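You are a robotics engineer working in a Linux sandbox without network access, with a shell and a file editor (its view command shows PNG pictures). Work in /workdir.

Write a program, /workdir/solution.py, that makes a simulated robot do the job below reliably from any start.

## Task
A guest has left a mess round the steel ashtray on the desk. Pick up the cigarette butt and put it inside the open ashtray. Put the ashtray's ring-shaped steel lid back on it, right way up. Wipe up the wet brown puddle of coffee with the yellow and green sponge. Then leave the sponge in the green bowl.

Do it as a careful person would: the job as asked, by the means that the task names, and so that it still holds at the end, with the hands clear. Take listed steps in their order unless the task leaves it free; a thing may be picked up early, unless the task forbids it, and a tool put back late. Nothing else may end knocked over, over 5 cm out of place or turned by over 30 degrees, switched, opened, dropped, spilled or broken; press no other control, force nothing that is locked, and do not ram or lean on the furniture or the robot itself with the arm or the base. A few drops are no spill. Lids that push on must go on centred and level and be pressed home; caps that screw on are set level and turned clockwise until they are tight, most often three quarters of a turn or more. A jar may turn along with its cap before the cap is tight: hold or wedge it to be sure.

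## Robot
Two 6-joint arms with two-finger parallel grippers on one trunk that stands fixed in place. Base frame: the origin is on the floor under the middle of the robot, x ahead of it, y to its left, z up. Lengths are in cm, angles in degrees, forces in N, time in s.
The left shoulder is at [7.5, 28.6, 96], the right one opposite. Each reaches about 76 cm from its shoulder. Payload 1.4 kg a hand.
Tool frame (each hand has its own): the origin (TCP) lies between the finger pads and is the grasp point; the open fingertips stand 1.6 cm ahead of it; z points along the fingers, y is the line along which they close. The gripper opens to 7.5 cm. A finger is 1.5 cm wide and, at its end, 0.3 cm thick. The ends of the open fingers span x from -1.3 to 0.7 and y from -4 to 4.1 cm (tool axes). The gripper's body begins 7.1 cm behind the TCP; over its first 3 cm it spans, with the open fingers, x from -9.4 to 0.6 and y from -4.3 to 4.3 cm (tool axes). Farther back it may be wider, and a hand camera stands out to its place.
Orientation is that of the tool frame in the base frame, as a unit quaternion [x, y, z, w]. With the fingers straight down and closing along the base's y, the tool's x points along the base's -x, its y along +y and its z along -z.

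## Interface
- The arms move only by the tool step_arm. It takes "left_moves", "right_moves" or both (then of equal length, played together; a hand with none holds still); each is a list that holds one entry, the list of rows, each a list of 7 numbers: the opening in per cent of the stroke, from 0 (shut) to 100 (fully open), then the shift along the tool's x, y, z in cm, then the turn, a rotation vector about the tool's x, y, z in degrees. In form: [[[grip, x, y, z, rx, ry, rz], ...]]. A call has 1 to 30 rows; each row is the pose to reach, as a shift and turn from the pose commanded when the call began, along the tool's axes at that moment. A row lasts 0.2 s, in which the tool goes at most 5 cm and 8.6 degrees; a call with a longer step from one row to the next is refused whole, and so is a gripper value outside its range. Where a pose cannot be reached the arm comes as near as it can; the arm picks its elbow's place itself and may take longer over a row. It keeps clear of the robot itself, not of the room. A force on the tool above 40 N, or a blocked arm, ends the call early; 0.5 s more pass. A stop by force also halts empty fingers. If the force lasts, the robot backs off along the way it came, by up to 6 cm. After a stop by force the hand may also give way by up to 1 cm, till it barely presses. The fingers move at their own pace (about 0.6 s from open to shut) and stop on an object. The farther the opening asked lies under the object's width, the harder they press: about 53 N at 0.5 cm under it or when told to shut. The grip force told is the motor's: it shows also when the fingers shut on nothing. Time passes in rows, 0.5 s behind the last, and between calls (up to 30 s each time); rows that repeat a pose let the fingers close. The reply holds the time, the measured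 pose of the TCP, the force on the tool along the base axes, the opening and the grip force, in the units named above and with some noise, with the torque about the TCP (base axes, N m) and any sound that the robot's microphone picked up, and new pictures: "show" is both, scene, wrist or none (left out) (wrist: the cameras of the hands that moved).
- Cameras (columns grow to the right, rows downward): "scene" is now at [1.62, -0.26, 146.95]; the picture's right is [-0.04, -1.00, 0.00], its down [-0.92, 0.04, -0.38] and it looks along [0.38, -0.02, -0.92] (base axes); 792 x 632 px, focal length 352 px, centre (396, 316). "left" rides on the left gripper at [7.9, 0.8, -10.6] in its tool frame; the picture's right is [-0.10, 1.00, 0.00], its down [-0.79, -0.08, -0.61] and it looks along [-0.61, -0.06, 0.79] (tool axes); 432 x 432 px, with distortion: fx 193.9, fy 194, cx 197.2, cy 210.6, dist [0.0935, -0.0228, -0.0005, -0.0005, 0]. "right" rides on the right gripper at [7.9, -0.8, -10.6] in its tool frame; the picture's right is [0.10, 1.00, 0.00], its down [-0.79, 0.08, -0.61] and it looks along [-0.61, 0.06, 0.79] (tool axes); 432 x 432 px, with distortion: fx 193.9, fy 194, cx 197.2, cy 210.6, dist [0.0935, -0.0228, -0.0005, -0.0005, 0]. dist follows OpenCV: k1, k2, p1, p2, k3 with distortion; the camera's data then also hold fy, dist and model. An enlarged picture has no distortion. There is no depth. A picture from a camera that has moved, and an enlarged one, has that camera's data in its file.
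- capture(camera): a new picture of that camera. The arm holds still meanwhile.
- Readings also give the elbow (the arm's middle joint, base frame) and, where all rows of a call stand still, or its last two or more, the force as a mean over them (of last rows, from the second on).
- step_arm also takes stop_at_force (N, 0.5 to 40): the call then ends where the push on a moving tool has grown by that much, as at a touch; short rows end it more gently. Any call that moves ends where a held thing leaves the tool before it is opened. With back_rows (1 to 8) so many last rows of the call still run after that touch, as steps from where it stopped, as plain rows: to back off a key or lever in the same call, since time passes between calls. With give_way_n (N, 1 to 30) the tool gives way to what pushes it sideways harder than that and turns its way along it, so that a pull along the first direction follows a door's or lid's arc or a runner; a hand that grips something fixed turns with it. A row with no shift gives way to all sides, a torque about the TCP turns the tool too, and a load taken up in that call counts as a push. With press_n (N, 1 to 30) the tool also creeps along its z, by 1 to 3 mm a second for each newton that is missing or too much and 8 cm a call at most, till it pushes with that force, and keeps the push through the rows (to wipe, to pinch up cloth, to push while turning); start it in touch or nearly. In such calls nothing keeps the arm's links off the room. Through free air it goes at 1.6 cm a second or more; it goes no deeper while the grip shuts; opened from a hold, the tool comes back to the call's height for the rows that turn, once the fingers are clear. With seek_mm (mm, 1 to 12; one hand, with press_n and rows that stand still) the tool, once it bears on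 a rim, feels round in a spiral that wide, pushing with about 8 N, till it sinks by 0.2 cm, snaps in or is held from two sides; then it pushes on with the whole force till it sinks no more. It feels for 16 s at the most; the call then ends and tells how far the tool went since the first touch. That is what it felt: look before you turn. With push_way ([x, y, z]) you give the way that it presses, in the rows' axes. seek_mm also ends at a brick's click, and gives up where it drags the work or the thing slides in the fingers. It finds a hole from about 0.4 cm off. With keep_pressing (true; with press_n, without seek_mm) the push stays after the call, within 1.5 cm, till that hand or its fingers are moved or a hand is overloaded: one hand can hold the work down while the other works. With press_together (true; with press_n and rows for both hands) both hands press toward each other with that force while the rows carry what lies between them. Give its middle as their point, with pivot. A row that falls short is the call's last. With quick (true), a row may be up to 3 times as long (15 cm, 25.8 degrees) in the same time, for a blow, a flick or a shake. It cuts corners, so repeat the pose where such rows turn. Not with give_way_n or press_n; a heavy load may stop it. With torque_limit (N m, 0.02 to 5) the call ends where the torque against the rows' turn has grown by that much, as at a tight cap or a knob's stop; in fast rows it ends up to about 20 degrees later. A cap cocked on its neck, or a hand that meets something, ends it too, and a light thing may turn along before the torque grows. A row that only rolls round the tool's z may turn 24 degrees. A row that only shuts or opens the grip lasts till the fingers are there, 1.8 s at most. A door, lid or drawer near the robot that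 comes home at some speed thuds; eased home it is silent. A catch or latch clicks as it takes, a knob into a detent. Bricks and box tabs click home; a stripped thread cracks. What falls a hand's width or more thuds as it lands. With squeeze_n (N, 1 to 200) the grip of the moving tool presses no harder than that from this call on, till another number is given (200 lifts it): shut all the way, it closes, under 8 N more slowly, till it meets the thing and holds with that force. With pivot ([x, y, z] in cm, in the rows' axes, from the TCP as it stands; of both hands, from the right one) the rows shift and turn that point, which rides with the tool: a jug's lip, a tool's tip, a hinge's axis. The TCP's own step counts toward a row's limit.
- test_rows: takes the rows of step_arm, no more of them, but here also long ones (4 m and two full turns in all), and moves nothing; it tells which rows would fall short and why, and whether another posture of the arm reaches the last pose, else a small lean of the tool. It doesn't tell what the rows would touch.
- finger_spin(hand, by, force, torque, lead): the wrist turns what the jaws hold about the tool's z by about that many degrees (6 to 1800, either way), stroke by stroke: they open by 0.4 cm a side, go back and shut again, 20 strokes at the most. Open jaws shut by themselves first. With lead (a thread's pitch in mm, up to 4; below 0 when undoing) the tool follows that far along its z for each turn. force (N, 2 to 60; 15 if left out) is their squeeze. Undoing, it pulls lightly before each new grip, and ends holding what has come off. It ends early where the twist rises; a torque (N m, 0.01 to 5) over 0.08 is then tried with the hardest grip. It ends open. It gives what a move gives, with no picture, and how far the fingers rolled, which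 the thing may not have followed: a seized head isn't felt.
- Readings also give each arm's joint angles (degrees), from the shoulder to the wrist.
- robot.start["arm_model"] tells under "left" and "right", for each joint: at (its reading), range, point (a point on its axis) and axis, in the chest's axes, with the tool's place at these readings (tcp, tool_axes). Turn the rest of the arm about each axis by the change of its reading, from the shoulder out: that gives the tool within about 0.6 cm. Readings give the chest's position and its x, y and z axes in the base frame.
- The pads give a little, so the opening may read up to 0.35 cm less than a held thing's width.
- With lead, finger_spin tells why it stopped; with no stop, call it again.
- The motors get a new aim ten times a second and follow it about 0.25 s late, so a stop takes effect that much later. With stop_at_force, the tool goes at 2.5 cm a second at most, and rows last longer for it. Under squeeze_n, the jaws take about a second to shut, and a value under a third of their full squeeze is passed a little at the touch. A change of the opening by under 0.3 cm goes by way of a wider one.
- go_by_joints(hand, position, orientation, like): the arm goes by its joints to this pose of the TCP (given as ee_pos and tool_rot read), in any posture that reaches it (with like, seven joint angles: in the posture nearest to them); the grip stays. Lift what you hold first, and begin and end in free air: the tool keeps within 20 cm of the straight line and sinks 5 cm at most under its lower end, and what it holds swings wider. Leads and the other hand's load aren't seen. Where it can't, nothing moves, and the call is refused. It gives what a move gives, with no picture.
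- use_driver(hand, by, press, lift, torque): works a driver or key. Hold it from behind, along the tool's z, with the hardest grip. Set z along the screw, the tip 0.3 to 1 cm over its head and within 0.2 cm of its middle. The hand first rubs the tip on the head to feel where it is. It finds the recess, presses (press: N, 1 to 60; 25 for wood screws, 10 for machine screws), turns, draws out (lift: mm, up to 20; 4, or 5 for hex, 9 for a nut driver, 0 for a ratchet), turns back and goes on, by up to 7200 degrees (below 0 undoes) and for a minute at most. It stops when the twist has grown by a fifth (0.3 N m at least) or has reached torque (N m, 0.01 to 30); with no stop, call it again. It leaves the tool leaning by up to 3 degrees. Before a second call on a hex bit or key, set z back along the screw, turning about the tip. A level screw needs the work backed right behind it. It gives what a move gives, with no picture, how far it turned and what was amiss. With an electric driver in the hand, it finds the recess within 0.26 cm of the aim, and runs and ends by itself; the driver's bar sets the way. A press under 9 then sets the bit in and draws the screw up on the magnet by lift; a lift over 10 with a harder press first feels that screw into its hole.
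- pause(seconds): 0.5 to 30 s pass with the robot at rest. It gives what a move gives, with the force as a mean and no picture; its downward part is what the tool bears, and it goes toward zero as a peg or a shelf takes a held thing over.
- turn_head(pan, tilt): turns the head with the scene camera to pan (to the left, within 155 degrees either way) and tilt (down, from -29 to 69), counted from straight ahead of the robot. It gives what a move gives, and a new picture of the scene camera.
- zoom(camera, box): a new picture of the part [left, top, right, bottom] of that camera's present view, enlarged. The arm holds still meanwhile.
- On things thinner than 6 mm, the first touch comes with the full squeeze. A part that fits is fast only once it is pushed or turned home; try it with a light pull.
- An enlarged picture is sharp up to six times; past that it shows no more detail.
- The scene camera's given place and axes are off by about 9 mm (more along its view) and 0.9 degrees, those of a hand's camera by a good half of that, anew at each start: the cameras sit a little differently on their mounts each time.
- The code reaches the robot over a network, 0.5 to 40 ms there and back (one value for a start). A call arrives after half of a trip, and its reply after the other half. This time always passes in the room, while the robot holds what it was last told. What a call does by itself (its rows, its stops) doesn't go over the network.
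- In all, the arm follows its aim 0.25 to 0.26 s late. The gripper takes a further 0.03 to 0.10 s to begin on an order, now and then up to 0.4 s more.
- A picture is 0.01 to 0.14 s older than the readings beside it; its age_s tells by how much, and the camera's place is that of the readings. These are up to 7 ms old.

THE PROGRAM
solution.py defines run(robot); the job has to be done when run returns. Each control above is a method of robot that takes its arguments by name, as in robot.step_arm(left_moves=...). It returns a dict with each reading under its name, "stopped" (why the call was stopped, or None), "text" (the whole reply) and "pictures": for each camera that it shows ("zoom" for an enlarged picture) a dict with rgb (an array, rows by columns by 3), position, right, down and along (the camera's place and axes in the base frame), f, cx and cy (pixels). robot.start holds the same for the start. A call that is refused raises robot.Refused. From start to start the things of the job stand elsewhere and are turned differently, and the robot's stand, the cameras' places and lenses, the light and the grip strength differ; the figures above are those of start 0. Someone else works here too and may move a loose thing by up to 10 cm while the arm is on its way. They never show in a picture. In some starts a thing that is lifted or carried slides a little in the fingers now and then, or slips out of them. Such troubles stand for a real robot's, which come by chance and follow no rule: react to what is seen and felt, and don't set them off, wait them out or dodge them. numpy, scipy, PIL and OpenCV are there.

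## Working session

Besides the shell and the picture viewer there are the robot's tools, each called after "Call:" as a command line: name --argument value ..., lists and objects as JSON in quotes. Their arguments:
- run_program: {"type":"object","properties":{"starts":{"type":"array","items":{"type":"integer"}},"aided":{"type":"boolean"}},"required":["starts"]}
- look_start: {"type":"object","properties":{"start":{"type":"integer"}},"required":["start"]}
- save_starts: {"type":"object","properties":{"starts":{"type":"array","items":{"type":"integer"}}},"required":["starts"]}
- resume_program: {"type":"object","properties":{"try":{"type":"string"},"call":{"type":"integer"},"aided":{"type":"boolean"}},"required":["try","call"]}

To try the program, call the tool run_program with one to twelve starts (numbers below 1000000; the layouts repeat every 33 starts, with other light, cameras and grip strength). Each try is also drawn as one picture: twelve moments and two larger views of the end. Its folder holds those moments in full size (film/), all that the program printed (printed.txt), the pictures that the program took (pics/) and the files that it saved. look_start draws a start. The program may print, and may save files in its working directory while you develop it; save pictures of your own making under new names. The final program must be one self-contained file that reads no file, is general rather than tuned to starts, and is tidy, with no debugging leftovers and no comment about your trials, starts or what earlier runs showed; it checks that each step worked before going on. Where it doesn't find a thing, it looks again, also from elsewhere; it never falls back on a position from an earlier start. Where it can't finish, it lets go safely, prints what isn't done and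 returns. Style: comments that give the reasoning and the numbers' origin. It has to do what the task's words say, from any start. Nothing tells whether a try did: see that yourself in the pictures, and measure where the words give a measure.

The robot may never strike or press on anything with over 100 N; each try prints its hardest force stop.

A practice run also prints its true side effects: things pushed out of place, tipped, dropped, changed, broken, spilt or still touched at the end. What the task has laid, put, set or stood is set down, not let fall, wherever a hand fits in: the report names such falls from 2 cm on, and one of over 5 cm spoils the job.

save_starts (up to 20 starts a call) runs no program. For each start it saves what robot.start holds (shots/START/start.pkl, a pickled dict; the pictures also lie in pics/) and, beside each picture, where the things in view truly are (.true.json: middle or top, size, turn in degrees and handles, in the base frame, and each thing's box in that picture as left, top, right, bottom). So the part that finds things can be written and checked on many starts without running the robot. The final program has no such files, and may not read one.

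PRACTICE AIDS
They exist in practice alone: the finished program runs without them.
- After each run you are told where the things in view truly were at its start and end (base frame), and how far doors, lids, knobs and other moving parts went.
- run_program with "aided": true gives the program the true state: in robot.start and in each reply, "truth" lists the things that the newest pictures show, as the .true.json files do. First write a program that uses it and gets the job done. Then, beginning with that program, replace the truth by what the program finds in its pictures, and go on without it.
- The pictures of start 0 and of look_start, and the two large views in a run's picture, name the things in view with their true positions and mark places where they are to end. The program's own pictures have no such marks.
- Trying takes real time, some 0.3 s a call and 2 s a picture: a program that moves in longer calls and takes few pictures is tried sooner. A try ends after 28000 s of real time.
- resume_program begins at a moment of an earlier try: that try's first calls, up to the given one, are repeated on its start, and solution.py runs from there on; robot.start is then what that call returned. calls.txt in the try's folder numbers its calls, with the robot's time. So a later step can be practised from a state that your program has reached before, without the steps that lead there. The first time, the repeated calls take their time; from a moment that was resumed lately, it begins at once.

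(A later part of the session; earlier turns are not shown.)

View /workdir/dev/m0.png

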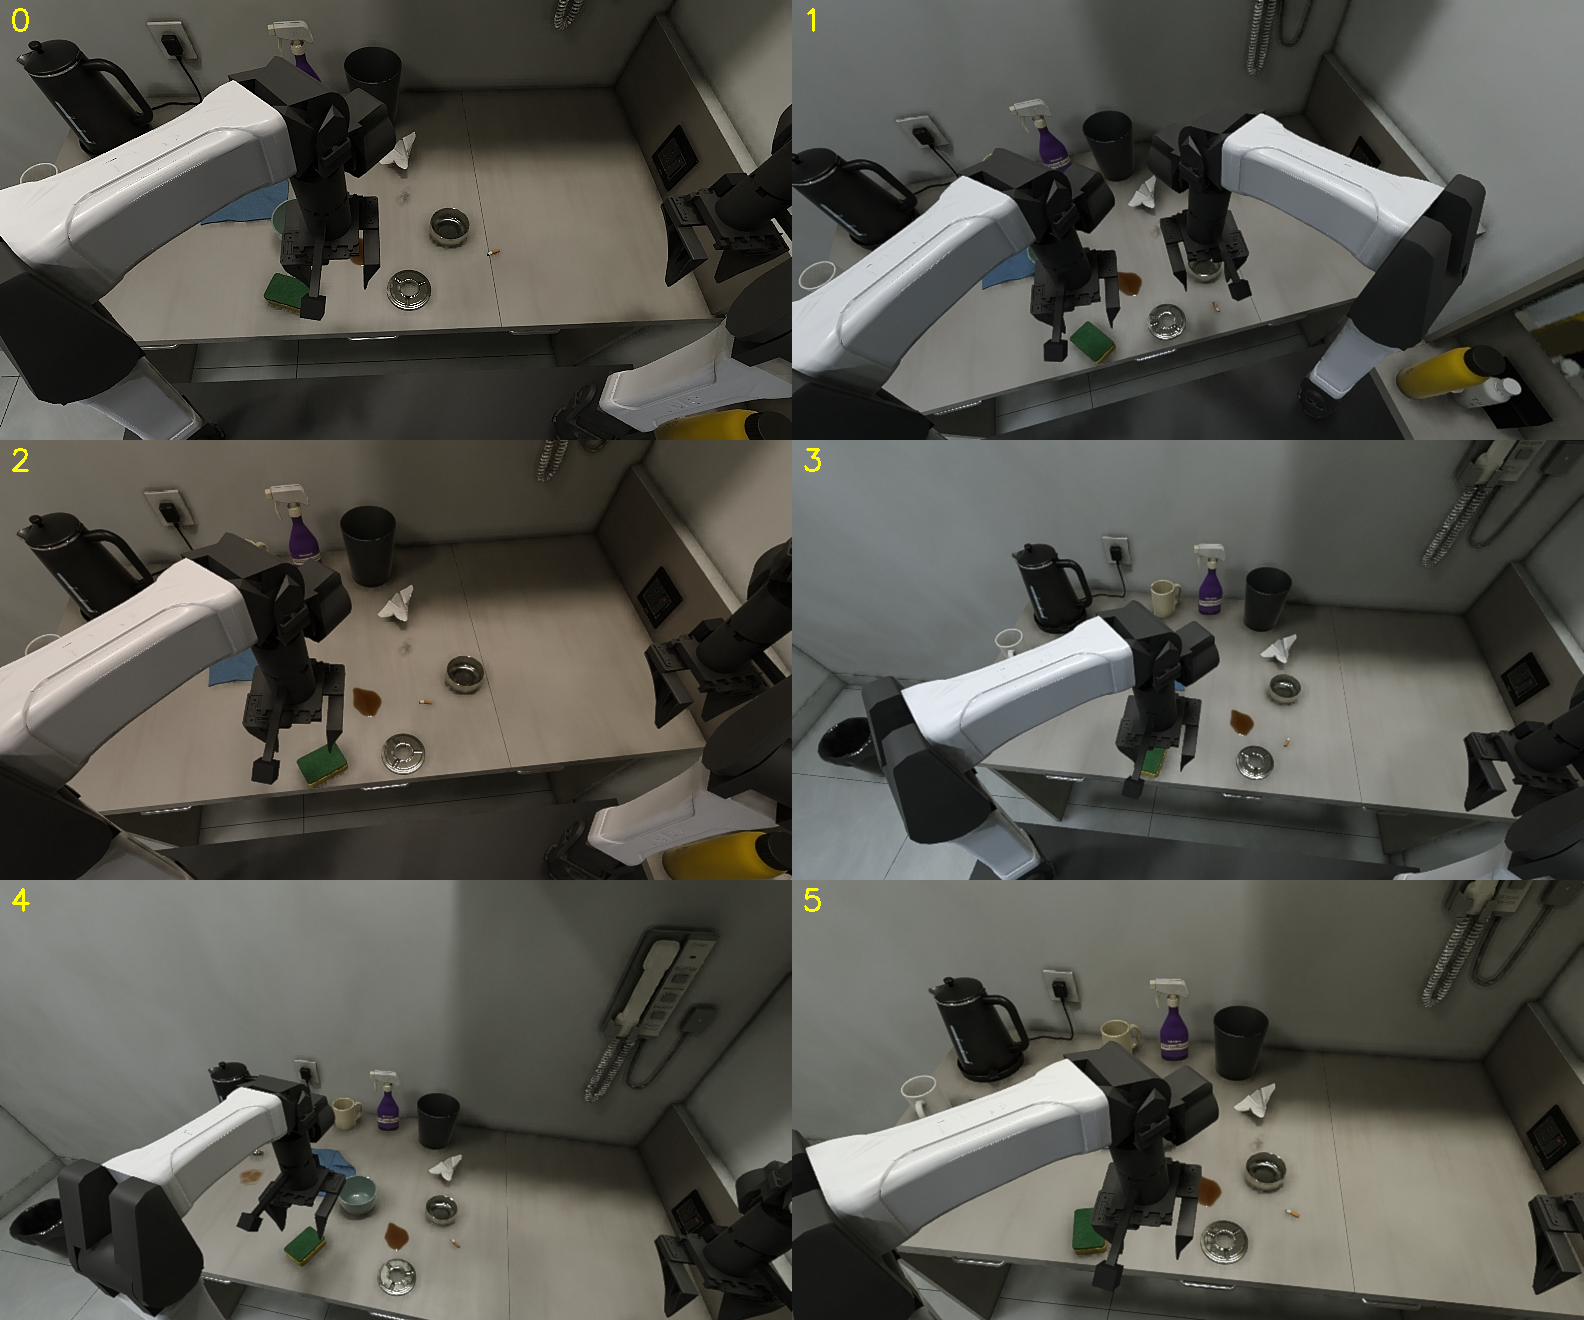

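View /workdir/dev/m6.png

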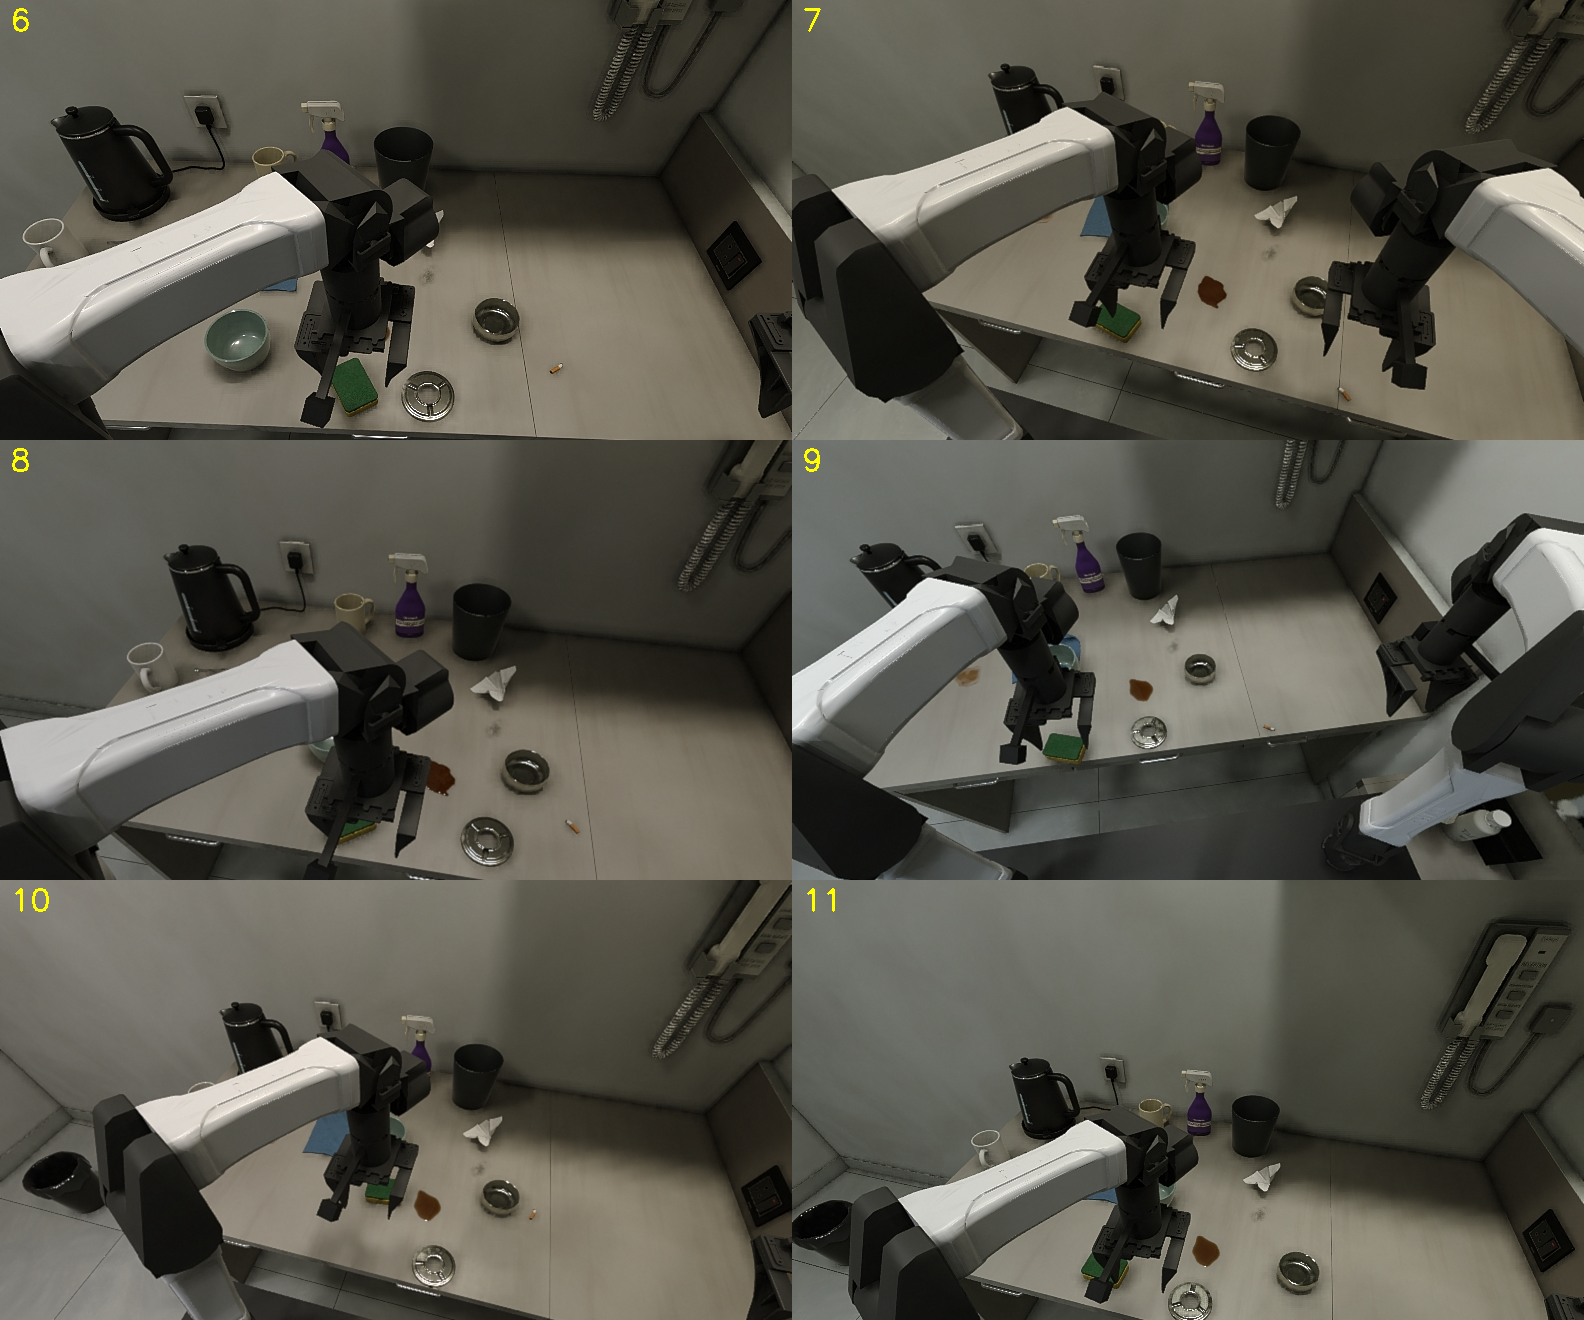

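```bash
cd /workdir; cat > dev/base.py <<'E'
import numpy as np, cv2, pickle, time
from scipy.spatial.transform import Rotation as Rot
DOWN = np.diag([-1.0, 1.0, -1.0])
def Rz(d): return Rot.from_euler('z', d, degrees=True).as_matrix()
class B:
    def __init__(s, robot):
        s.r=robot; s.last=robot.start; s.log=[('start',{},robot.start)]; s.grip={h:min(100,robot.start[h+'_width']/7.5*100) for h in ('left','right')}; s.truth={}
        s.note(robot.start)
    def note(s,rep):
        t=rep.get('truth')
        if t:
            if isinstance(t,dict):
                t=t.get('things') or [x for v in t.values() for x in (v['things'] if isinstance(v,dict) else v)]
            for x in t: s.truth[x['name']]=x
    def call(s,name,**k):
        rep=getattr(s.r,name)(**k); s.log.append((name,k,rep)); s.note(rep)
        if 'left_ee_pos' in rep or 'right_ee_pos' in rep: s.last={**s.last,**rep}
        return rep
    def pose(s,h): return np.array(s.last[h+'_ee_pos']), Rot.from_quat(s.last[h+'_tool_rot']).as_matrix()
    def rel(s,h,dp,dR=np.eye(3),grip=None,step=3.0,hold=0,**k):
        p0,R0=s.pose(h)
        if grip is not None: s.grip[h]=grip
        d=R0.T@np.array(dp,float); rv=np.degrees(Rot.from_matrix(dR).as_rotvec())
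        n=int(max(1,np.ceil(np.linalg.norm(d)/step),np.ceil(np.linalg.norm(rv)/7)))
        n=min(n,30-hold)
        rows=[[s.grip[h],*(d*i/n),*(rv*i/n)] for i in range(1,n+1)]
        rows+=[rows[-1]]*hold
        return s.call('step_arm',**{h+'_moves':[[list(map(float,r)) for r in rows]]},**k)
    def go(s,h,p,R=None,**k):
        p0,R0=s.pose(h)
        rep=s.rel(h,np.array(p)-p0,np.eye(3) if R is None else R0.T@R,**k)
        p1,R1=s.pose(h)
        print(len(s.log)-1,'go',h,np.round(p,2),'err',np.round(p1-p,2),'rot',None if R is None else np.round(np.degrees(Rot.from_matrix(R1@R.T).as_rotvec()),1),rep[h+'_force'],rep[h+'_width'],rep['stopped'])
        return rep
    def zoom_at(s,cam,pic,P,rad):
        d=np.array(P)-pic['position']; z=d@pic['along']
        u=pic['cx']+pic['f']*(d@pic['right'])/z; v=pic['cy']+pic['f']*(d@pic['down'])/z; r=pic['f']*rad/z
        H,W=pic['rgb'].shape[:2]
        return s.call('zoom',camera=cam,box=[int(max(0,u-r)),int(max(0,v-r)),int(min(W,u+r)),int(min(H,v+r))])
    def save(s): pickle.dump(s.log,open('log.pkl','wb'))
E
cat > dev/e1.py <<'E'
def run(robot):
    b=B(robot)
    try:
        print(type(robot.start.get('truth')), str(robot.start.get('truth'))[:300])
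        T=dict(b.truth)
        r=b.go('left',[27,42,100],Rz(25)@DOWN); print(r['text']); print(r.keys())
        r=b.call('turn_head',pan=0,tilt=55); print(r['text']); sc=r['pictures']['scene']
        for n,rad in (('corner ashtray',7),('corner ashtray lid',7),('cigarette butt',4),('sponge',8),('slop bowl',9)):
            r=b.zoom_at('scene',sc,T[n]['centre'],rad)
        print(r['text']); print({k:(v if k!='rgb' else v.shape) for k,v in r['pictures']['zoom'].items()})
        r=b.call('zoom',camera='scene',box=[198,180,594,480]); print({k:(v if k!='rgb' else v.shape) for k,v in r['pictures']['zoom'].items()})
        h='right'
        b.go(h,[35,-25,98],DOWN)
        for n in ('corner ashtray lid','corner ashtray'):
            c=np.array(T[n]['centre'])
            for off,yaw in (([3,0,12],0),([0,0,8],60)):
                b.go(h,c+off,Rz(yaw)@DOWN); r=b.go(h,c+off,Rz(yaw)@DOWN,show='both')
                r=b.zoom_at(h,r['pictures'][h],c,7); print({k:(v if k!='rgb' else v.shape) for k,v in r['pictures']['zoom'].items()})
                b.zoom_at('scene',sc,c+off,12)
        # side look at lid and ashtray
        c=np.array(T['corner ashtray']['centre'])
        R=Rz(20)@Rot.from_euler('y',-30,degrees=True).as_matrix()@DOWN
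        b.go(h,c+[-8,-3,9],R); r=b.go(h,c+[-8,-3,6],R,show='both'); b.zoom_at(h,r['pictures'][h],c,7)
        c=np.array(T['corner ashtray lid']['centre'])
        R=Rz(50)@Rot.from_euler('y',-35,degrees=True).as_matrix()@DOWN
        b.go(h,c+[-6,-7,9],R); r=b.go(h,c+[-6,-7,5],R,show='both'); b.zoom_at(h,r['pictures'][h],c,7)
        b.go(h,[35,-25,95],DOWN)
        for g in (100,50,0):
            b.rel(h,[0,0,0],grip=g,hold=3,show='wrist'); b.call('zoom',camera=h,box=[110,130,290,310])
    finally: b.save()
E
cat dev/base.py dev/e1.py > solution.py
```

```text
(no output)
```

Call:
run_program --starts '[0]' --aided true

```text
start 0: the program ran to its end; ended at 29 s after 38 calls; force stops 0; side effects: sponge was laid on the spill, not wiped over it; picture: runs/002_start0/film.png
truly, at the start (base frame, cm): cigarette butt middle [47.0, -25.9, 75.4], turned 108.0 degrees; corner ashtray middle [53.6, -15.8, 76.7], turned 149.0 degrees; corner ashtray lid middle [37.9, -5.3, 75.7], turned 171.0 degrees; sponge middle [37.5, 20.9, 76.6]; slop bowl middle [53.7, 19.2, 78.5], turned 179.0 degrees; flask cap middle [3.7, -55.7, 92.6], turned -180.0 degrees; yellow flask middle [3.7, -55.7, 82.8], turned -180.0 degrees; lid middle [-2.4, -65.9, 84.0], turned -130.0 degrees; crumpled tissue middle [1.4, -63.4, 73.9], its own corners [[-0.3, -59.6, 76.3], [3.9, -59.4, 73.8], [4.9, -65.7, 75.7], [1.1, -66.8, 77.2]], 55% lying open; talc bottle middle [-2.4, -65.9, 78.3], turned -130.0 degrees; black case lid middle [-3.8, -70.9, 80.8], turned to -0.0 degrees (shut 0.0, open 120.0); middle desk drawer middle [48.0, 3.5, 63.8], slid to 0.0 (shut 0.0, open 29.0); right desk drawer middle [48.4, -36.2, 64.1], slid to 0.0 (shut 0.0, open 29.0)
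truly, at the end (base frame, cm): cigarette butt middle [47.0, -25.9, 75.4], turned 108.0 degrees; corner ashtray middle [53.6, -15.8, 76.7], turned 149.0 degrees; corner ashtray lid middle [40.8, -0.1, 75.7], turned 170.0 degrees; sponge middle [37.5, 20.9, 76.6]; slop bowl middle [53.7, 19.2, 78.5], turned 179.0 degrees; right desk drawer middle [48.4, -36.2, 64.1], slid to 0.0 (shut 0.0, open 29.0); middle desk drawer middle [48.0, 3.5, 63.8], slid to 0.0 (shut 0.0, open 29.0); left desk drawer middle [48.0, 56.3, 63.8], slid to 0.0 (shut 0.0, open 29.0)
truly, parts that move: black case lid turns from 0 (shut) to 120 (open) degrees: -0 at the start, -0 to -0 on the way, -0 at the end; middle desk drawer slides from 0 (shut) to 290 (open) mm: 0 at the start, 0 to 0 on the way, 0 at the end; right desk drawer slides from 0 (shut) to 290 (open) mm: 0 at the start, 0 to 0 on the way, 0 at the end; left desk drawer slides from 0 (shut) to 290 (open) mm: 0 at the start, 0 to 0 on the way, 0 at the end
 'cy': 288.0, 'age_s': 0.036, 'rgb': (632, 792, 3)}
9 go right [ 35 -25  98] err [-0.26 -0.14  0.15] rot [0.  0.2 0.2] [-4.2, -2.0, -1.2] 7.51 None
10 go right [40.9 -5.3 87.7] err [ 0.42 -0.03  0.23] rot [ 0.6 -0.5  0.1] [-6.0, -4.0, -1.9] 7.51 None
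11 go right [40.9 -5.3 87.7] err [0.11 0.09 0.09] rot [ 0.1 -0.3 -0.2] [-5.3, -4.8, -0.3] 7.51 None
{'position': array([33.01, -6.09, 98.37]), 'right': array([-0.093 ,  0.9956,  0.0028]), 'down': array([0.7847, 0.0716, 0.6158]), 'along': array([ 0.6129,  0.0595, -0.7879]), 'f': 652.0, 'cx': 209.8, 'cy': 520.5, 'age_s': 0.035, 'rgb': (432, 432, 3)}
14 go right [37.9 -5.3 83.7] err [-0.21 -0.12 -0.87] rot [-1.4  1.5 -0.7] [4.4, 3.7, -0.4] 7.51 None
15 go right [37.9 -5.3 83.7] err [-0.13 -0.06  0.09] rot [ 0.1 -0.1  0.1] [2.7, 2.1, -0.3] 7.51 None
{'position': array([ 34.47, -12.74,  94.4 ]), 'right': array([-0.9108,  0.4128, -0.0019]), 'down': array([0.3246, 0.7191, 0.6145]), 'along': array([ 0.2551,  0.559 , -0.7889]), 'f': 618.5, 'cx': 218.0, 'cy': 369.9, 'age_s': 0.028, 'rgb': (432, 432, 3)}
18 go right [ 56.6 -15.8  88.7] err [-5.61  4.62 -0.75] rot [ 1.2 -5.7 23.1] [-6.7, -2.4, -0.5] 7.51 None
19 go right [ 56.6 -15.8  88.7] err [-5.78  4.44 -1.97] rot [ 0.9 -4.3 22.6] [-11.7, -4.7, -4.3] 7.51 None
{'position': array([ 43.16, -15.5 ,  96.88]), 'right': array([-0.4715,  0.8819, -0.0055]), 'down': array([0.6467, 0.3498, 0.6779]), 'along': array([ 0.5997,  0.316 , -0.7352]), 'f': 665.0, 'cx': 374.3, 'cy': 421.4, 'age_s': 0.042, 'rgb': (432, 432, 3)}
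22 go right [ 53.6 -15.8  84.7] err [-1.74  3.94  2.13] rot [  4.   -4.5 -31.5] [-6.9, -1.9, -2.0] 7.51 None
23 go right [ 53.6 -15.8  84.7] err [-1.67  2.52  1.27] rot [  2.5  -3.1 -22.1] [5.4, 2.0, -1.8] 7.51 None
{'position': array([ 45.51, -19.21,  96.02]), 'right': array([-0.6867,  0.7268, -0.0174]), 'down': array([0.5353, 0.5218, 0.6641]), 'along': array([ 0.4918,  0.4468, -0.7474]), 'f': 625.4, 'cx': 300.8, 'cy': 420.8, 'age_s': 0.032, 'rgb': (432, 432, 3)}
26 go right [ 45.6 -18.8  85.7] err [-1.36 -0.71  0.74] rot [-1.9  4.5  0.5] [5.0, 1.6, -0.3] 7.51 None
27 go right [ 45.6 -18.8  82.7] err [ 0.   -0.17  0.59] rot [ 0.1 -0.5 -0.2] [0.0, -0.9, 2.4] 7.51 None
29 go right [ 31.9 -12.3  84.7] err [-0.26  0.03 -0.62] rot [-0.1  0.7 -0.9] [4.0, 2.3, -1.7] 7.51 None
30 go right [ 31.9 -12.3  80.7] err [0.21 0.3  0.41] rot [ 0.4 -0.7  0.2] [0.1, 0.4, 1.4] 7.51 None
32 go right [ 35 -25  95] err [-0.26  0.15 -0.17] rot [0.3 0.  1.1] [-6.3, -0.5, -2.4] 7.51 None
```

```bash
cd /workdir; ls runs; ls runs/002_start0 runs/002_start0/pics | tr '\n' ' '; head -70 runs/002_start0/printed.txt | cut -c1-400; python3 -c "
import pickle
L=pickle.load(open('runs/002_start0/log.pkl','rb'))
for i in (15,18,19,22,23): print(i,L[i][2]['text'][-700:])
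"
```

```text
002_start0
runs/002_start0: calls.txt film film.png log.pkl pics printed.txt solution.py  runs/002_start0/pics: 000_left.json 000_left.png 000_right.json 000_right.png 000_scene.json 000_scene.png 002_scene.json 002_scene.png 003_zoom.json 003_zoom.png 004_zoom.json 004_zoom.png 005_zoom.json 005_zoom.png 006_zoom.json 006_zoom.png 007_zoom.json 007_zoom.png 008_zoom.json 008_zoom.png 011_right.json 011_right.png 011_scene.json 011_scene.png 012_zoom.json 012_zoom.png 013_zoom.json 013_zoom.png 015_right.json 015_right.png 015_scene.json 015_scene.png 016_zoom.json 016_zoom.png 017_zoom.json 017_zoom.png 019_right.json 019_right.png 019_scene.json 019_scene.png 020_zoom.json 020_zoom.png 021_zoom.json 021_zoom.png 023_right.json 023_right.png 023_scene.json 023_scene.png 024_zoom.json 024_zoom.png 025_zoom.json 025_zoom.png 027_right.json 027_right.png 027_scene.json 027_scene.png 028_zoom.json 028_zoom.png 030_right.json 030_right.png 030_scene.json 030_scene.png 031_zoom.json 031_zoom.png 033_right.json 033_right.png 034_zoom.json 034_zoom.png 035_right.json 035_right.png 037_zoom.json 037_zoom.png 038_right.json 038_right.png 039_zoom.json 039_zoom.png <class 'list'> [{'name': 'cigarette butt', 'centre': [47.0, -25.9, 75.4], 'size': [3.2, 0.9, 0.7], 'yaw': 108.0, 'tilt': 0, 'foot_top_z': [75.0, 75.7]}, {'name': 'corner ashtray', 'centre': [53.6, -15.8, 76.7], 'size': [9.3, 9.3, 3.4], 'yaw': 149.0, 'tilt': 0, 'foot_top_z': [75.0, 78.4]}, {'name': 'corner ashtray 
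1 go left [ 27  42 100] err [-0.14 -0.09 -0.04] rot [ 0.2  0.  -0. ] [-2.4, -2.6, -1.3] 7.52 None
t: 3.0
left_ee_pos: [26.86, 41.91, 99.96]
left_tool_rot: [-0.216, 0.976, 0.002, 0.0]
left_force: [-2.4, -2.6, -1.3]
left_ft_torque: [0.05, 0.01, 0.05]
left_width: 7.52
left_finger_force: 0.0
left_joint angles: [-28.9, 2.5, 0.0, 97.5, 79.8, 90.2, -3.9]
left_elbow: [8.93, 31.52, 122.64]
right_ee_pos: [25.31, -47.05, 100.93]
right_tool_rot: [0.001, 1.0, -0.005, 0.0]
right_force: [0.0, -0.5, -0.3]
right_ft_torque: [0.01, -0.01, 0.01]
right_width: 7.51
right_finger_force: 0.0
right_joint angles: [-35.4, 4.3, 0.0, 93.5, 81.9, 90.5, -35.4]
right_elbow: [9.01, -32.24, 122.42]
left joints allow a turn about the tool's z of: [120.0, -130.0]
chest position: [-0.0, 0.0, 96.01]
chest axes: [[1.0, 0.0, 0.0], [0.0, 1.0, 0.0], [0.0, 0.0, 1.0]]
head pan, tilt: [-2.3, 67.6]
dict_keys(['stopped', 'text', 't', 'left_ee_pos', 'left_tool_rot', 'left_force', 'left_ft_torque', 'left_width', 'left_finger_force', 'left_joint angles', 'left_elbow', 'right_ee_pos', 'right_tool_rot', 'right_force', 'right_ft_torque', 'right_width', 'right_finger_force', 'right_joint angles', 'right_elbow', "left joints allow a turn about the tool's z of", 'chest position', 'chest axes', 'head p
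t: 4.1
left_ee_pos: [26.91, 41.92, 99.93]
left_tool_rot: [-0.217, 0.976, 0.0, -0.002]
left_force: [-3.0, -2.1, -0.9]
left_ft_torque: [0.08, 0.0, 0.01]
left_width: 7.52
left_finger_force: 0.0
left_joint angles: [-28.9, 2.9, 0.0, 97.3, 80.0, 90.1, -3.9]
left_elbow: [9.01, 31.56, 122.48]
right_ee_pos: [25.3, -47.06, 100.93]
right_tool_rot: [0.001, 1.0, -0.005, 0.0]
right_force: [-0.1, -0.5, 0.1]
right_ft_torque: [0.0, -0.01, 0.0]
right_width: 7.51
right_finger_force: 0.1
right_joint angles: [-35.5, 4.3, 0.0, 93.5, 81.9, 90.5, -35.4]
right_elbow: [9.01, -32.24, 122.42]
chest position: [-0.0, 0.0, 96.01]
chest axes: [[1.0, 0.0, 0.0], [0.0, 1.0, 0.0], [0.0, 0.0, 1.0]]
head pan, tilt: [-0.1, 55.1]
8.66 times; it has an f, cx and cy of its own
{'position': array([ 3.330e+00, -1.000e-02,  1.485e+02]), 'right': array([-0.001, -1.   ,  0.   ]), 'down': array([-8.201e-01,  8.000e-04, -5.723e-01]), 'along': array([ 5.723e-01, -6.000e-04, -8.201e-01]), 'f': 3043.6, 'cx': 1079.9, 'cy': 363.6, 'age_s': 0.03, 'rgb': (632, 792, 3)}
{'position': array([ 3.330e+00, -1.000e-02,  1.485e+02]), 'right': array([-0.001, -1.   ,  0.   ]), 'down': array([-8.201e-01,  8.000e-04, -5.723e-01]), 'along': array([ 5.723e-01, -6.000e-04, -8.201e-01]), 'f': 703.1, 'cx': 396.0, 'cy': 288.0, 'age_s': 0.036, 'rgb': (632, 792, 3)}
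9 go right [ 35 -25  98] err [-0.26 -0.14  0.15] rot [0.  0.2 0.2] [-4.2, -2.0, -1.2] 7.51 None
10 go right [40.9 -5.3 87.7] err [ 0.42 -0.03  0.23] rot [ 0.6 -0.5  0.1] [-6.0, -4.0, -1.9] 7.51 None
11 go right [40.9 -5.3 87.7] err [0.11 0.09 0.09] rot [ 0.1 -0.3 -0.2] [-5.3, -4.8, -0.3] 7.51 None
{'position': array([33.01, -6.09, 98.37]), 'right': array([-0.093 ,  0.9956,  0.0028]), 'down': array([0.7847, 0.0716, 0.6158]), 'along': array([ 0.6129,  0.0595, -0.7879]), 'f': 652.0, 'cx': 209.8, 'cy': 520.5, 'age_s': 0.035, 'rgb': (432, 432, 3)}
14 go right [37.9 -5.3 83.7] err [-0.21 -0.12 -0.87] rot [-1.4  1.5 -0.7] [4.4, 3.7, -0.4] 7.51 None
15 go right [37.9 -5.3 83.7] err [-0.13 -0.06  0.09] rot [ 0.1 -0.1  0.1] [2.7, 2.1, -0.3] 7.51 None
{'position': array([ 34.47, -12.74,  94.4 ]), 'right': array([-0.9108,  0.4128, -0.0019]), 'down': array([0.3246, 0.7191, 0.6145]), 'along': array([ 0.2551,  0.559 , -0.7889]), 'f': 618.5, 'cx': 218.0, 'cy': 369.9, 'age_s': 0.028, 'rgb': (432, 432, 3)}
18 go right [ 56.6 -15.8  88.7] err [-5.61  4.62 -0.75] rot [ 1.2 -5.7 23.1] [-6.7, -2.4, -0.5] 7.51 None
19 go right [ 56.6 -15.8  88.7] err [-5.78  4.44 -1.97] rot [ 0.9 -4.3 22.6] [-11.7, -4.7, -4.3] 7.51 None
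{'position': array([ 43.16, -15.5 ,  96.88]), 'right': array([-0.4715,  0.8819, -0.0055]), 'down': array([0.6467, 0.3498, 0.6779]), 'along': array([ 0.5997,  0.316 , -0.7352]), 'f': 665.0, 'cx': 374.3, 'cy': 421.4, 'age_s': 0.042, 'rgb': (432, 432, 3)}
22 go right [ 53.6 -15.8  84.7] err [-1.74  3.94  2.13] rot [  4.   -4.5 -31.5] [-6.9, -1.9, -2.0] 7.51 None
23 go right [ 53.6 -15.8  84.7] err [-1.67  2.52  1.27] rot [  2.5  -3.1 -22.1] [5.4, 2.0, -1.8] 7.51 None
{'position': array([ 45.51, -19.21,  96.02]), 'right': array([-0.6867,  0.7268, -0.0174]), 'down': array([0.5353, 0.5218, 0.6641]), 'along': array([ 0.4918,  0.4468, -0.7474]), 'f': 625.4, 'cx': 300.8, 'cy': 420.8, 'age_s': 0.032, 'rgb': (432, 432, 3)}
26 go right [ 45.6 -18.8  85.7] err [-1.36 -0.71  0.74] rot [-1.9  4.5  0.5] [5.0, 1.6, -0.3] 7.51 None
27 go right [ 45.6 -18.8  82.7] err [ 0.   -0.17  0.59] rot [ 0.1 -0.5 -0.2] [0.0, -0.9, 2.4] 7.51 None
29 go right [ 31.9 -12.3  84.7] err [-0.26  0.03 -0.62] rot [-0.1  0.7 -0.9] [4.0, 2.3, -1.7] 7.51 None
30 go right [ 31.9 -12.3  80.7] err [0.21 0.3  0.41] rot [ 0.4 -0.7  0.2] [0.1, 0.4, 1.4] 7.51 None
32 go right [ 35 -25  95] err [-0.26  0.15 -0.17] rot [0.3 0.  1.1] [-6.3, -0.5, -2.4] 7.51 None
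15 .976, 0.0, -0.001]
left_force: [-1.6, -1.9, -0.9]
left_ft_torque: [0.04, 0.0, 0.06]
left_width: 7.52
left_finger_force: 0.1
left_joint angles: [-29.0, 2.9, 0.0, 97.2, 80.0, 90.1, -3.9]
left_elbow: [9.01, 31.56, 122.48]
right_ee_pos: [37.77, -5.36, 83.79]
right_tool_rot: [-0.501, 0.866, 0.0, 0.001]
right_force: [2.7, 2.1, -0.3]
right_ft_torque: [-0.03, 0.0, -0.02]
right_width: 7.51
right_finger_force: 0.0
right_joint angles: [40.0, 43.4, 0.0, 77.4, 59.1, 90.1, -20.1]
right_elbow: [21.39, -17.24, 115.11]
right joints allow a turn about the tool's z of: [140.0, -100.0]
chest position: [-0.0, 0.0, 96.01]
chest axes: [[1.0, 0.0, 0.0], [0.0, 1.0, 0.0], [0.0, 0.0, 1.0]]
head pan, tilt: [-0.1, 55.1]
18 , 2.9, 0.0, 97.2, 80.0, 90.0, -3.9]
left_elbow: [9.01, 31.56, 122.48]
right_ee_pos: [50.99, -11.18, 87.95]
right_tool_rot: [-0.2, 0.979, 0.01, 0.049]
right_force: [-6.7, -2.4, -0.5]
right_ft_torque: [0.16, -0.45, 0.02]
right_width: 7.51
right_finger_force: 0.0
right_joint angles: [22.7, 66.2, 0.0, 24.6, 83.4, 89.9, -0.4]
right_elbow: [29.99, -19.9, 106.67]
right hand out of reach, approached as far as the arm can: row 6 (row 6: joint 4 at its end (1 is at the shoulder); short by 1.0 cm and 3.0 degrees)
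right joints allow a turn about the tool's z of: [120.0, -120.0]
chest position: [-0.0, 0.0, 96.01]
chest axes: [[1.0, 0.0, 0.0], [0.0, 1.0, 0.0], [0.0, 0.0, 1.0]]
head pan, tilt: [-0.1, 55.1]
19  2.9, 0.0, 97.2, 80.0, 90.0, -3.9]
left_elbow: [9.01, 31.56, 122.48]
right_ee_pos: [50.82, -11.36, 86.73]
right_tool_rot: [-0.196, 0.98, 0.008, 0.037]
right_force: [-11.7, -4.7, -4.3]
right_ft_torque: [0.2, -0.5, 0.08]
right_width: 7.51
right_finger_force: 0.0
right_joint angles: [22.5, 67.5, 0.0, 25.0, 83.2, 89.9, 0.0]
right_elbow: [30.35, -19.98, 106.18]
right hand out of reach, approached as far as the arm can: row 1 (row 1: joint 4 at its end (1 is at the shoulder); short by 1.6 cm and 5.0 degrees)
right joints allow a turn about the tool's z of: [120.0, -120.0]
chest position: [-0.0, 0.0, 96.01]
chest axes: [[1.0, 0.0, 0.0], [0.0, 1.0, 0.0], [0.0, 0.0, 1.0]]
head pan, tilt: [-0.1, 55.1]
22 .9, 0.0, 97.2, 80.0, 90.0, -3.9]
left_elbow: [9.01, 31.56, 122.48]
right_ee_pos: [51.86, -11.86, 86.83]
right_tool_rot: [-0.246, 0.968, 0.01, 0.051]
right_force: [-6.9, -1.9, -2.0]
right_ft_torque: [0.21, -0.6, -0.03]
right_width: 7.51
right_finger_force: 0.0
right_joint angles: [22.1, 68.3, 0.0, 23.1, 82.7, 89.7, -6.5]
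right_elbow: [30.63, -19.85, 105.98]
right hand out of reach, approached as far as the arm can: row 2 (row 2: joint 4 at its end (1 is at the shoulder); short by 0.9 cm and 6.0 degrees)
right joints allow a turn about the tool's z of: [130.0, -110.0]
chest position: [-0.0, 0.0, 96.01]
chest axes: [[1.0, 0.0, 0.0], [0.0, 1.0, 0.0], [0.0, 0.0, 1.0]]
head pan, tilt: [-0.1, 55.1]
23 .9, 0.0, 97.2, 80.0, 90.0, -3.9]
left_elbow: [9.01, 31.56, 122.48]
right_ee_pos: [51.93, -13.28, 85.97]
right_tool_rot: [-0.324, 0.945, 0.005, 0.034]
right_force: [5.4, 2.0, -1.8]
right_ft_torque: [0.17, -0.44, -0.06]
right_width: 7.51
right_finger_force: 0.0
right_joint angles: [21.3, 69.0, 0.0, 23.9, 83.2, 89.5, -16.5]
right_elbow: [30.8, -20.44, 105.61]
right hand out of reach, approached as far as the arm can: row 2 (row 2: joint 4 at its end (1 is at the shoulder); short by 0.5 cm and 3.0 degrees)
right joints allow a turn about the tool's z of: [140.0, -100.0]
chest position: [-0.0, 0.0, 96.01]
chest axes: [[1.0, 0.0, 0.0], [0.0, 1.0, 0.0], [0.0, 0.0, 1.0]]
head pan, tilt: [-0.1, 55.1]
```

View /workdir/runs/002_start0/film.png

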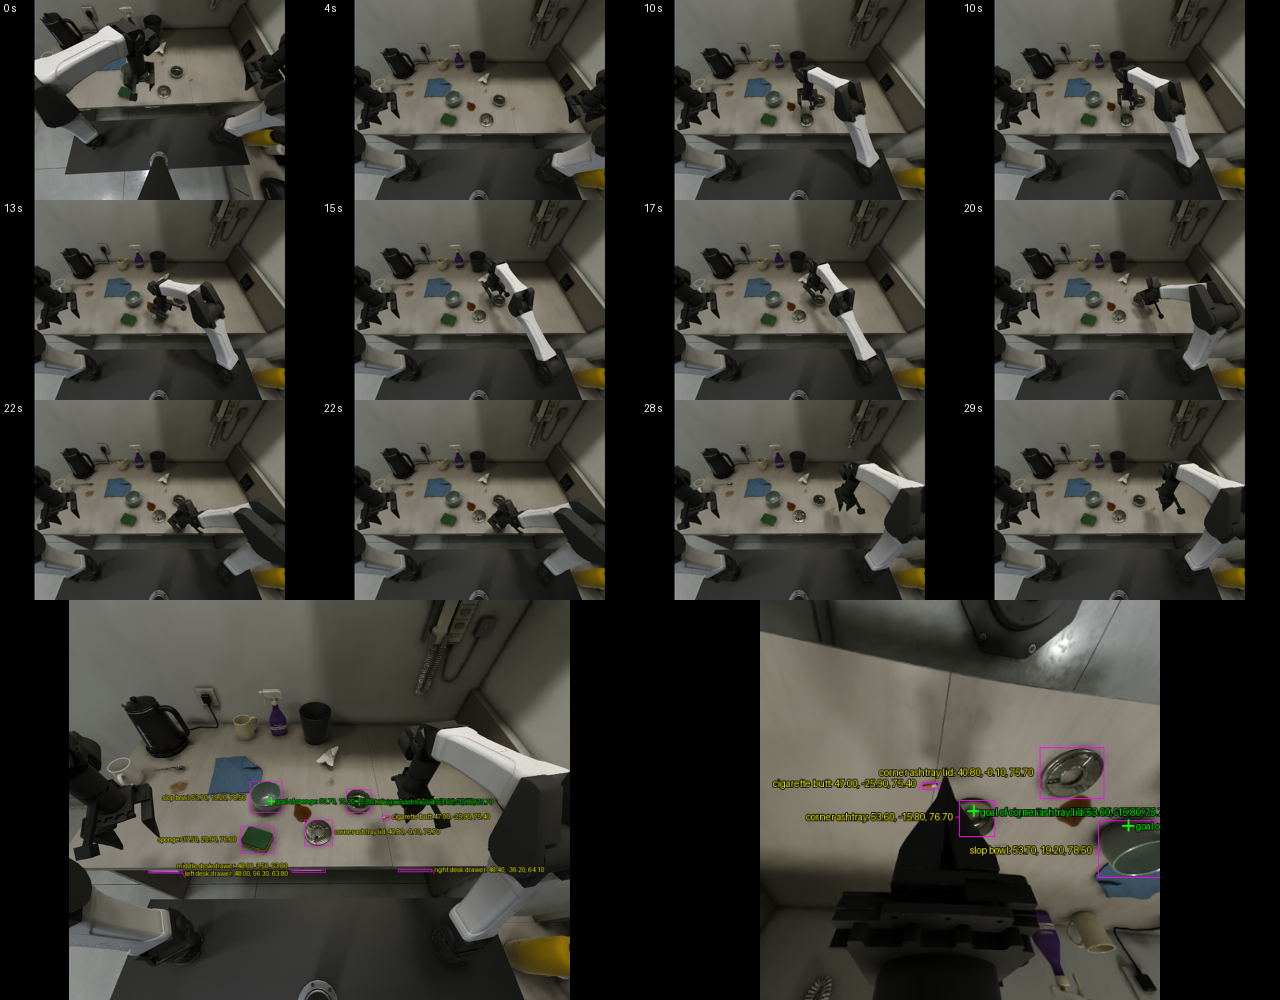

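```bash
cd /workdir; cat > dev/mont.py <<'E'
import sys,cv2,numpy as np
def mont(ims,cols,h=None,labels=None):
    if h: ims=[cv2.resize(i,(int(round(i.shape[1]*h/i.shape[0])),h),interpolation=cv2.INTER_AREA if h<i.shape[0] else cv2.INTER_CUBIC) for i in ims]
    H=max(i.shape[0] for i in ims); W=max(i.shape[1] for i in ims)
    rows=(len(ims)+cols-1)//cols; out=np.zeros((rows*H,cols*W,3),np.uint8)
    for k,i in enumerate(ims):
        i=i.copy()
        if labels: cv2.putText(i,str(labels[k]),(4,16),0,0.55,(0,255,255),1)
        out[k//cols*H:k//cols*H+i.shape[0],k%cols*W:k%cols*W+i.shape[1]]=i
    return out
if __name__=='__main__':
    out,cols,h=sys.argv[1],int(sys.argv[2]),int(sys.argv[3])
    cv2.imwrite(out,mont([cv2.imread(f) for f in sys.argv[4:]],cols,h,[f.split('/')[-1][:-4] for f in sys.argv[4:]]))
E
P=runs/002_start0/pics; python3 dev/mont.py dev/a.png 3 480 $P/00[3-8]_zoom.png;  python3 dev/mont.py dev/b.png 3 500 $P/0{12,16,20,24,28,31}_zoom.png
```

```text
(no output)
```

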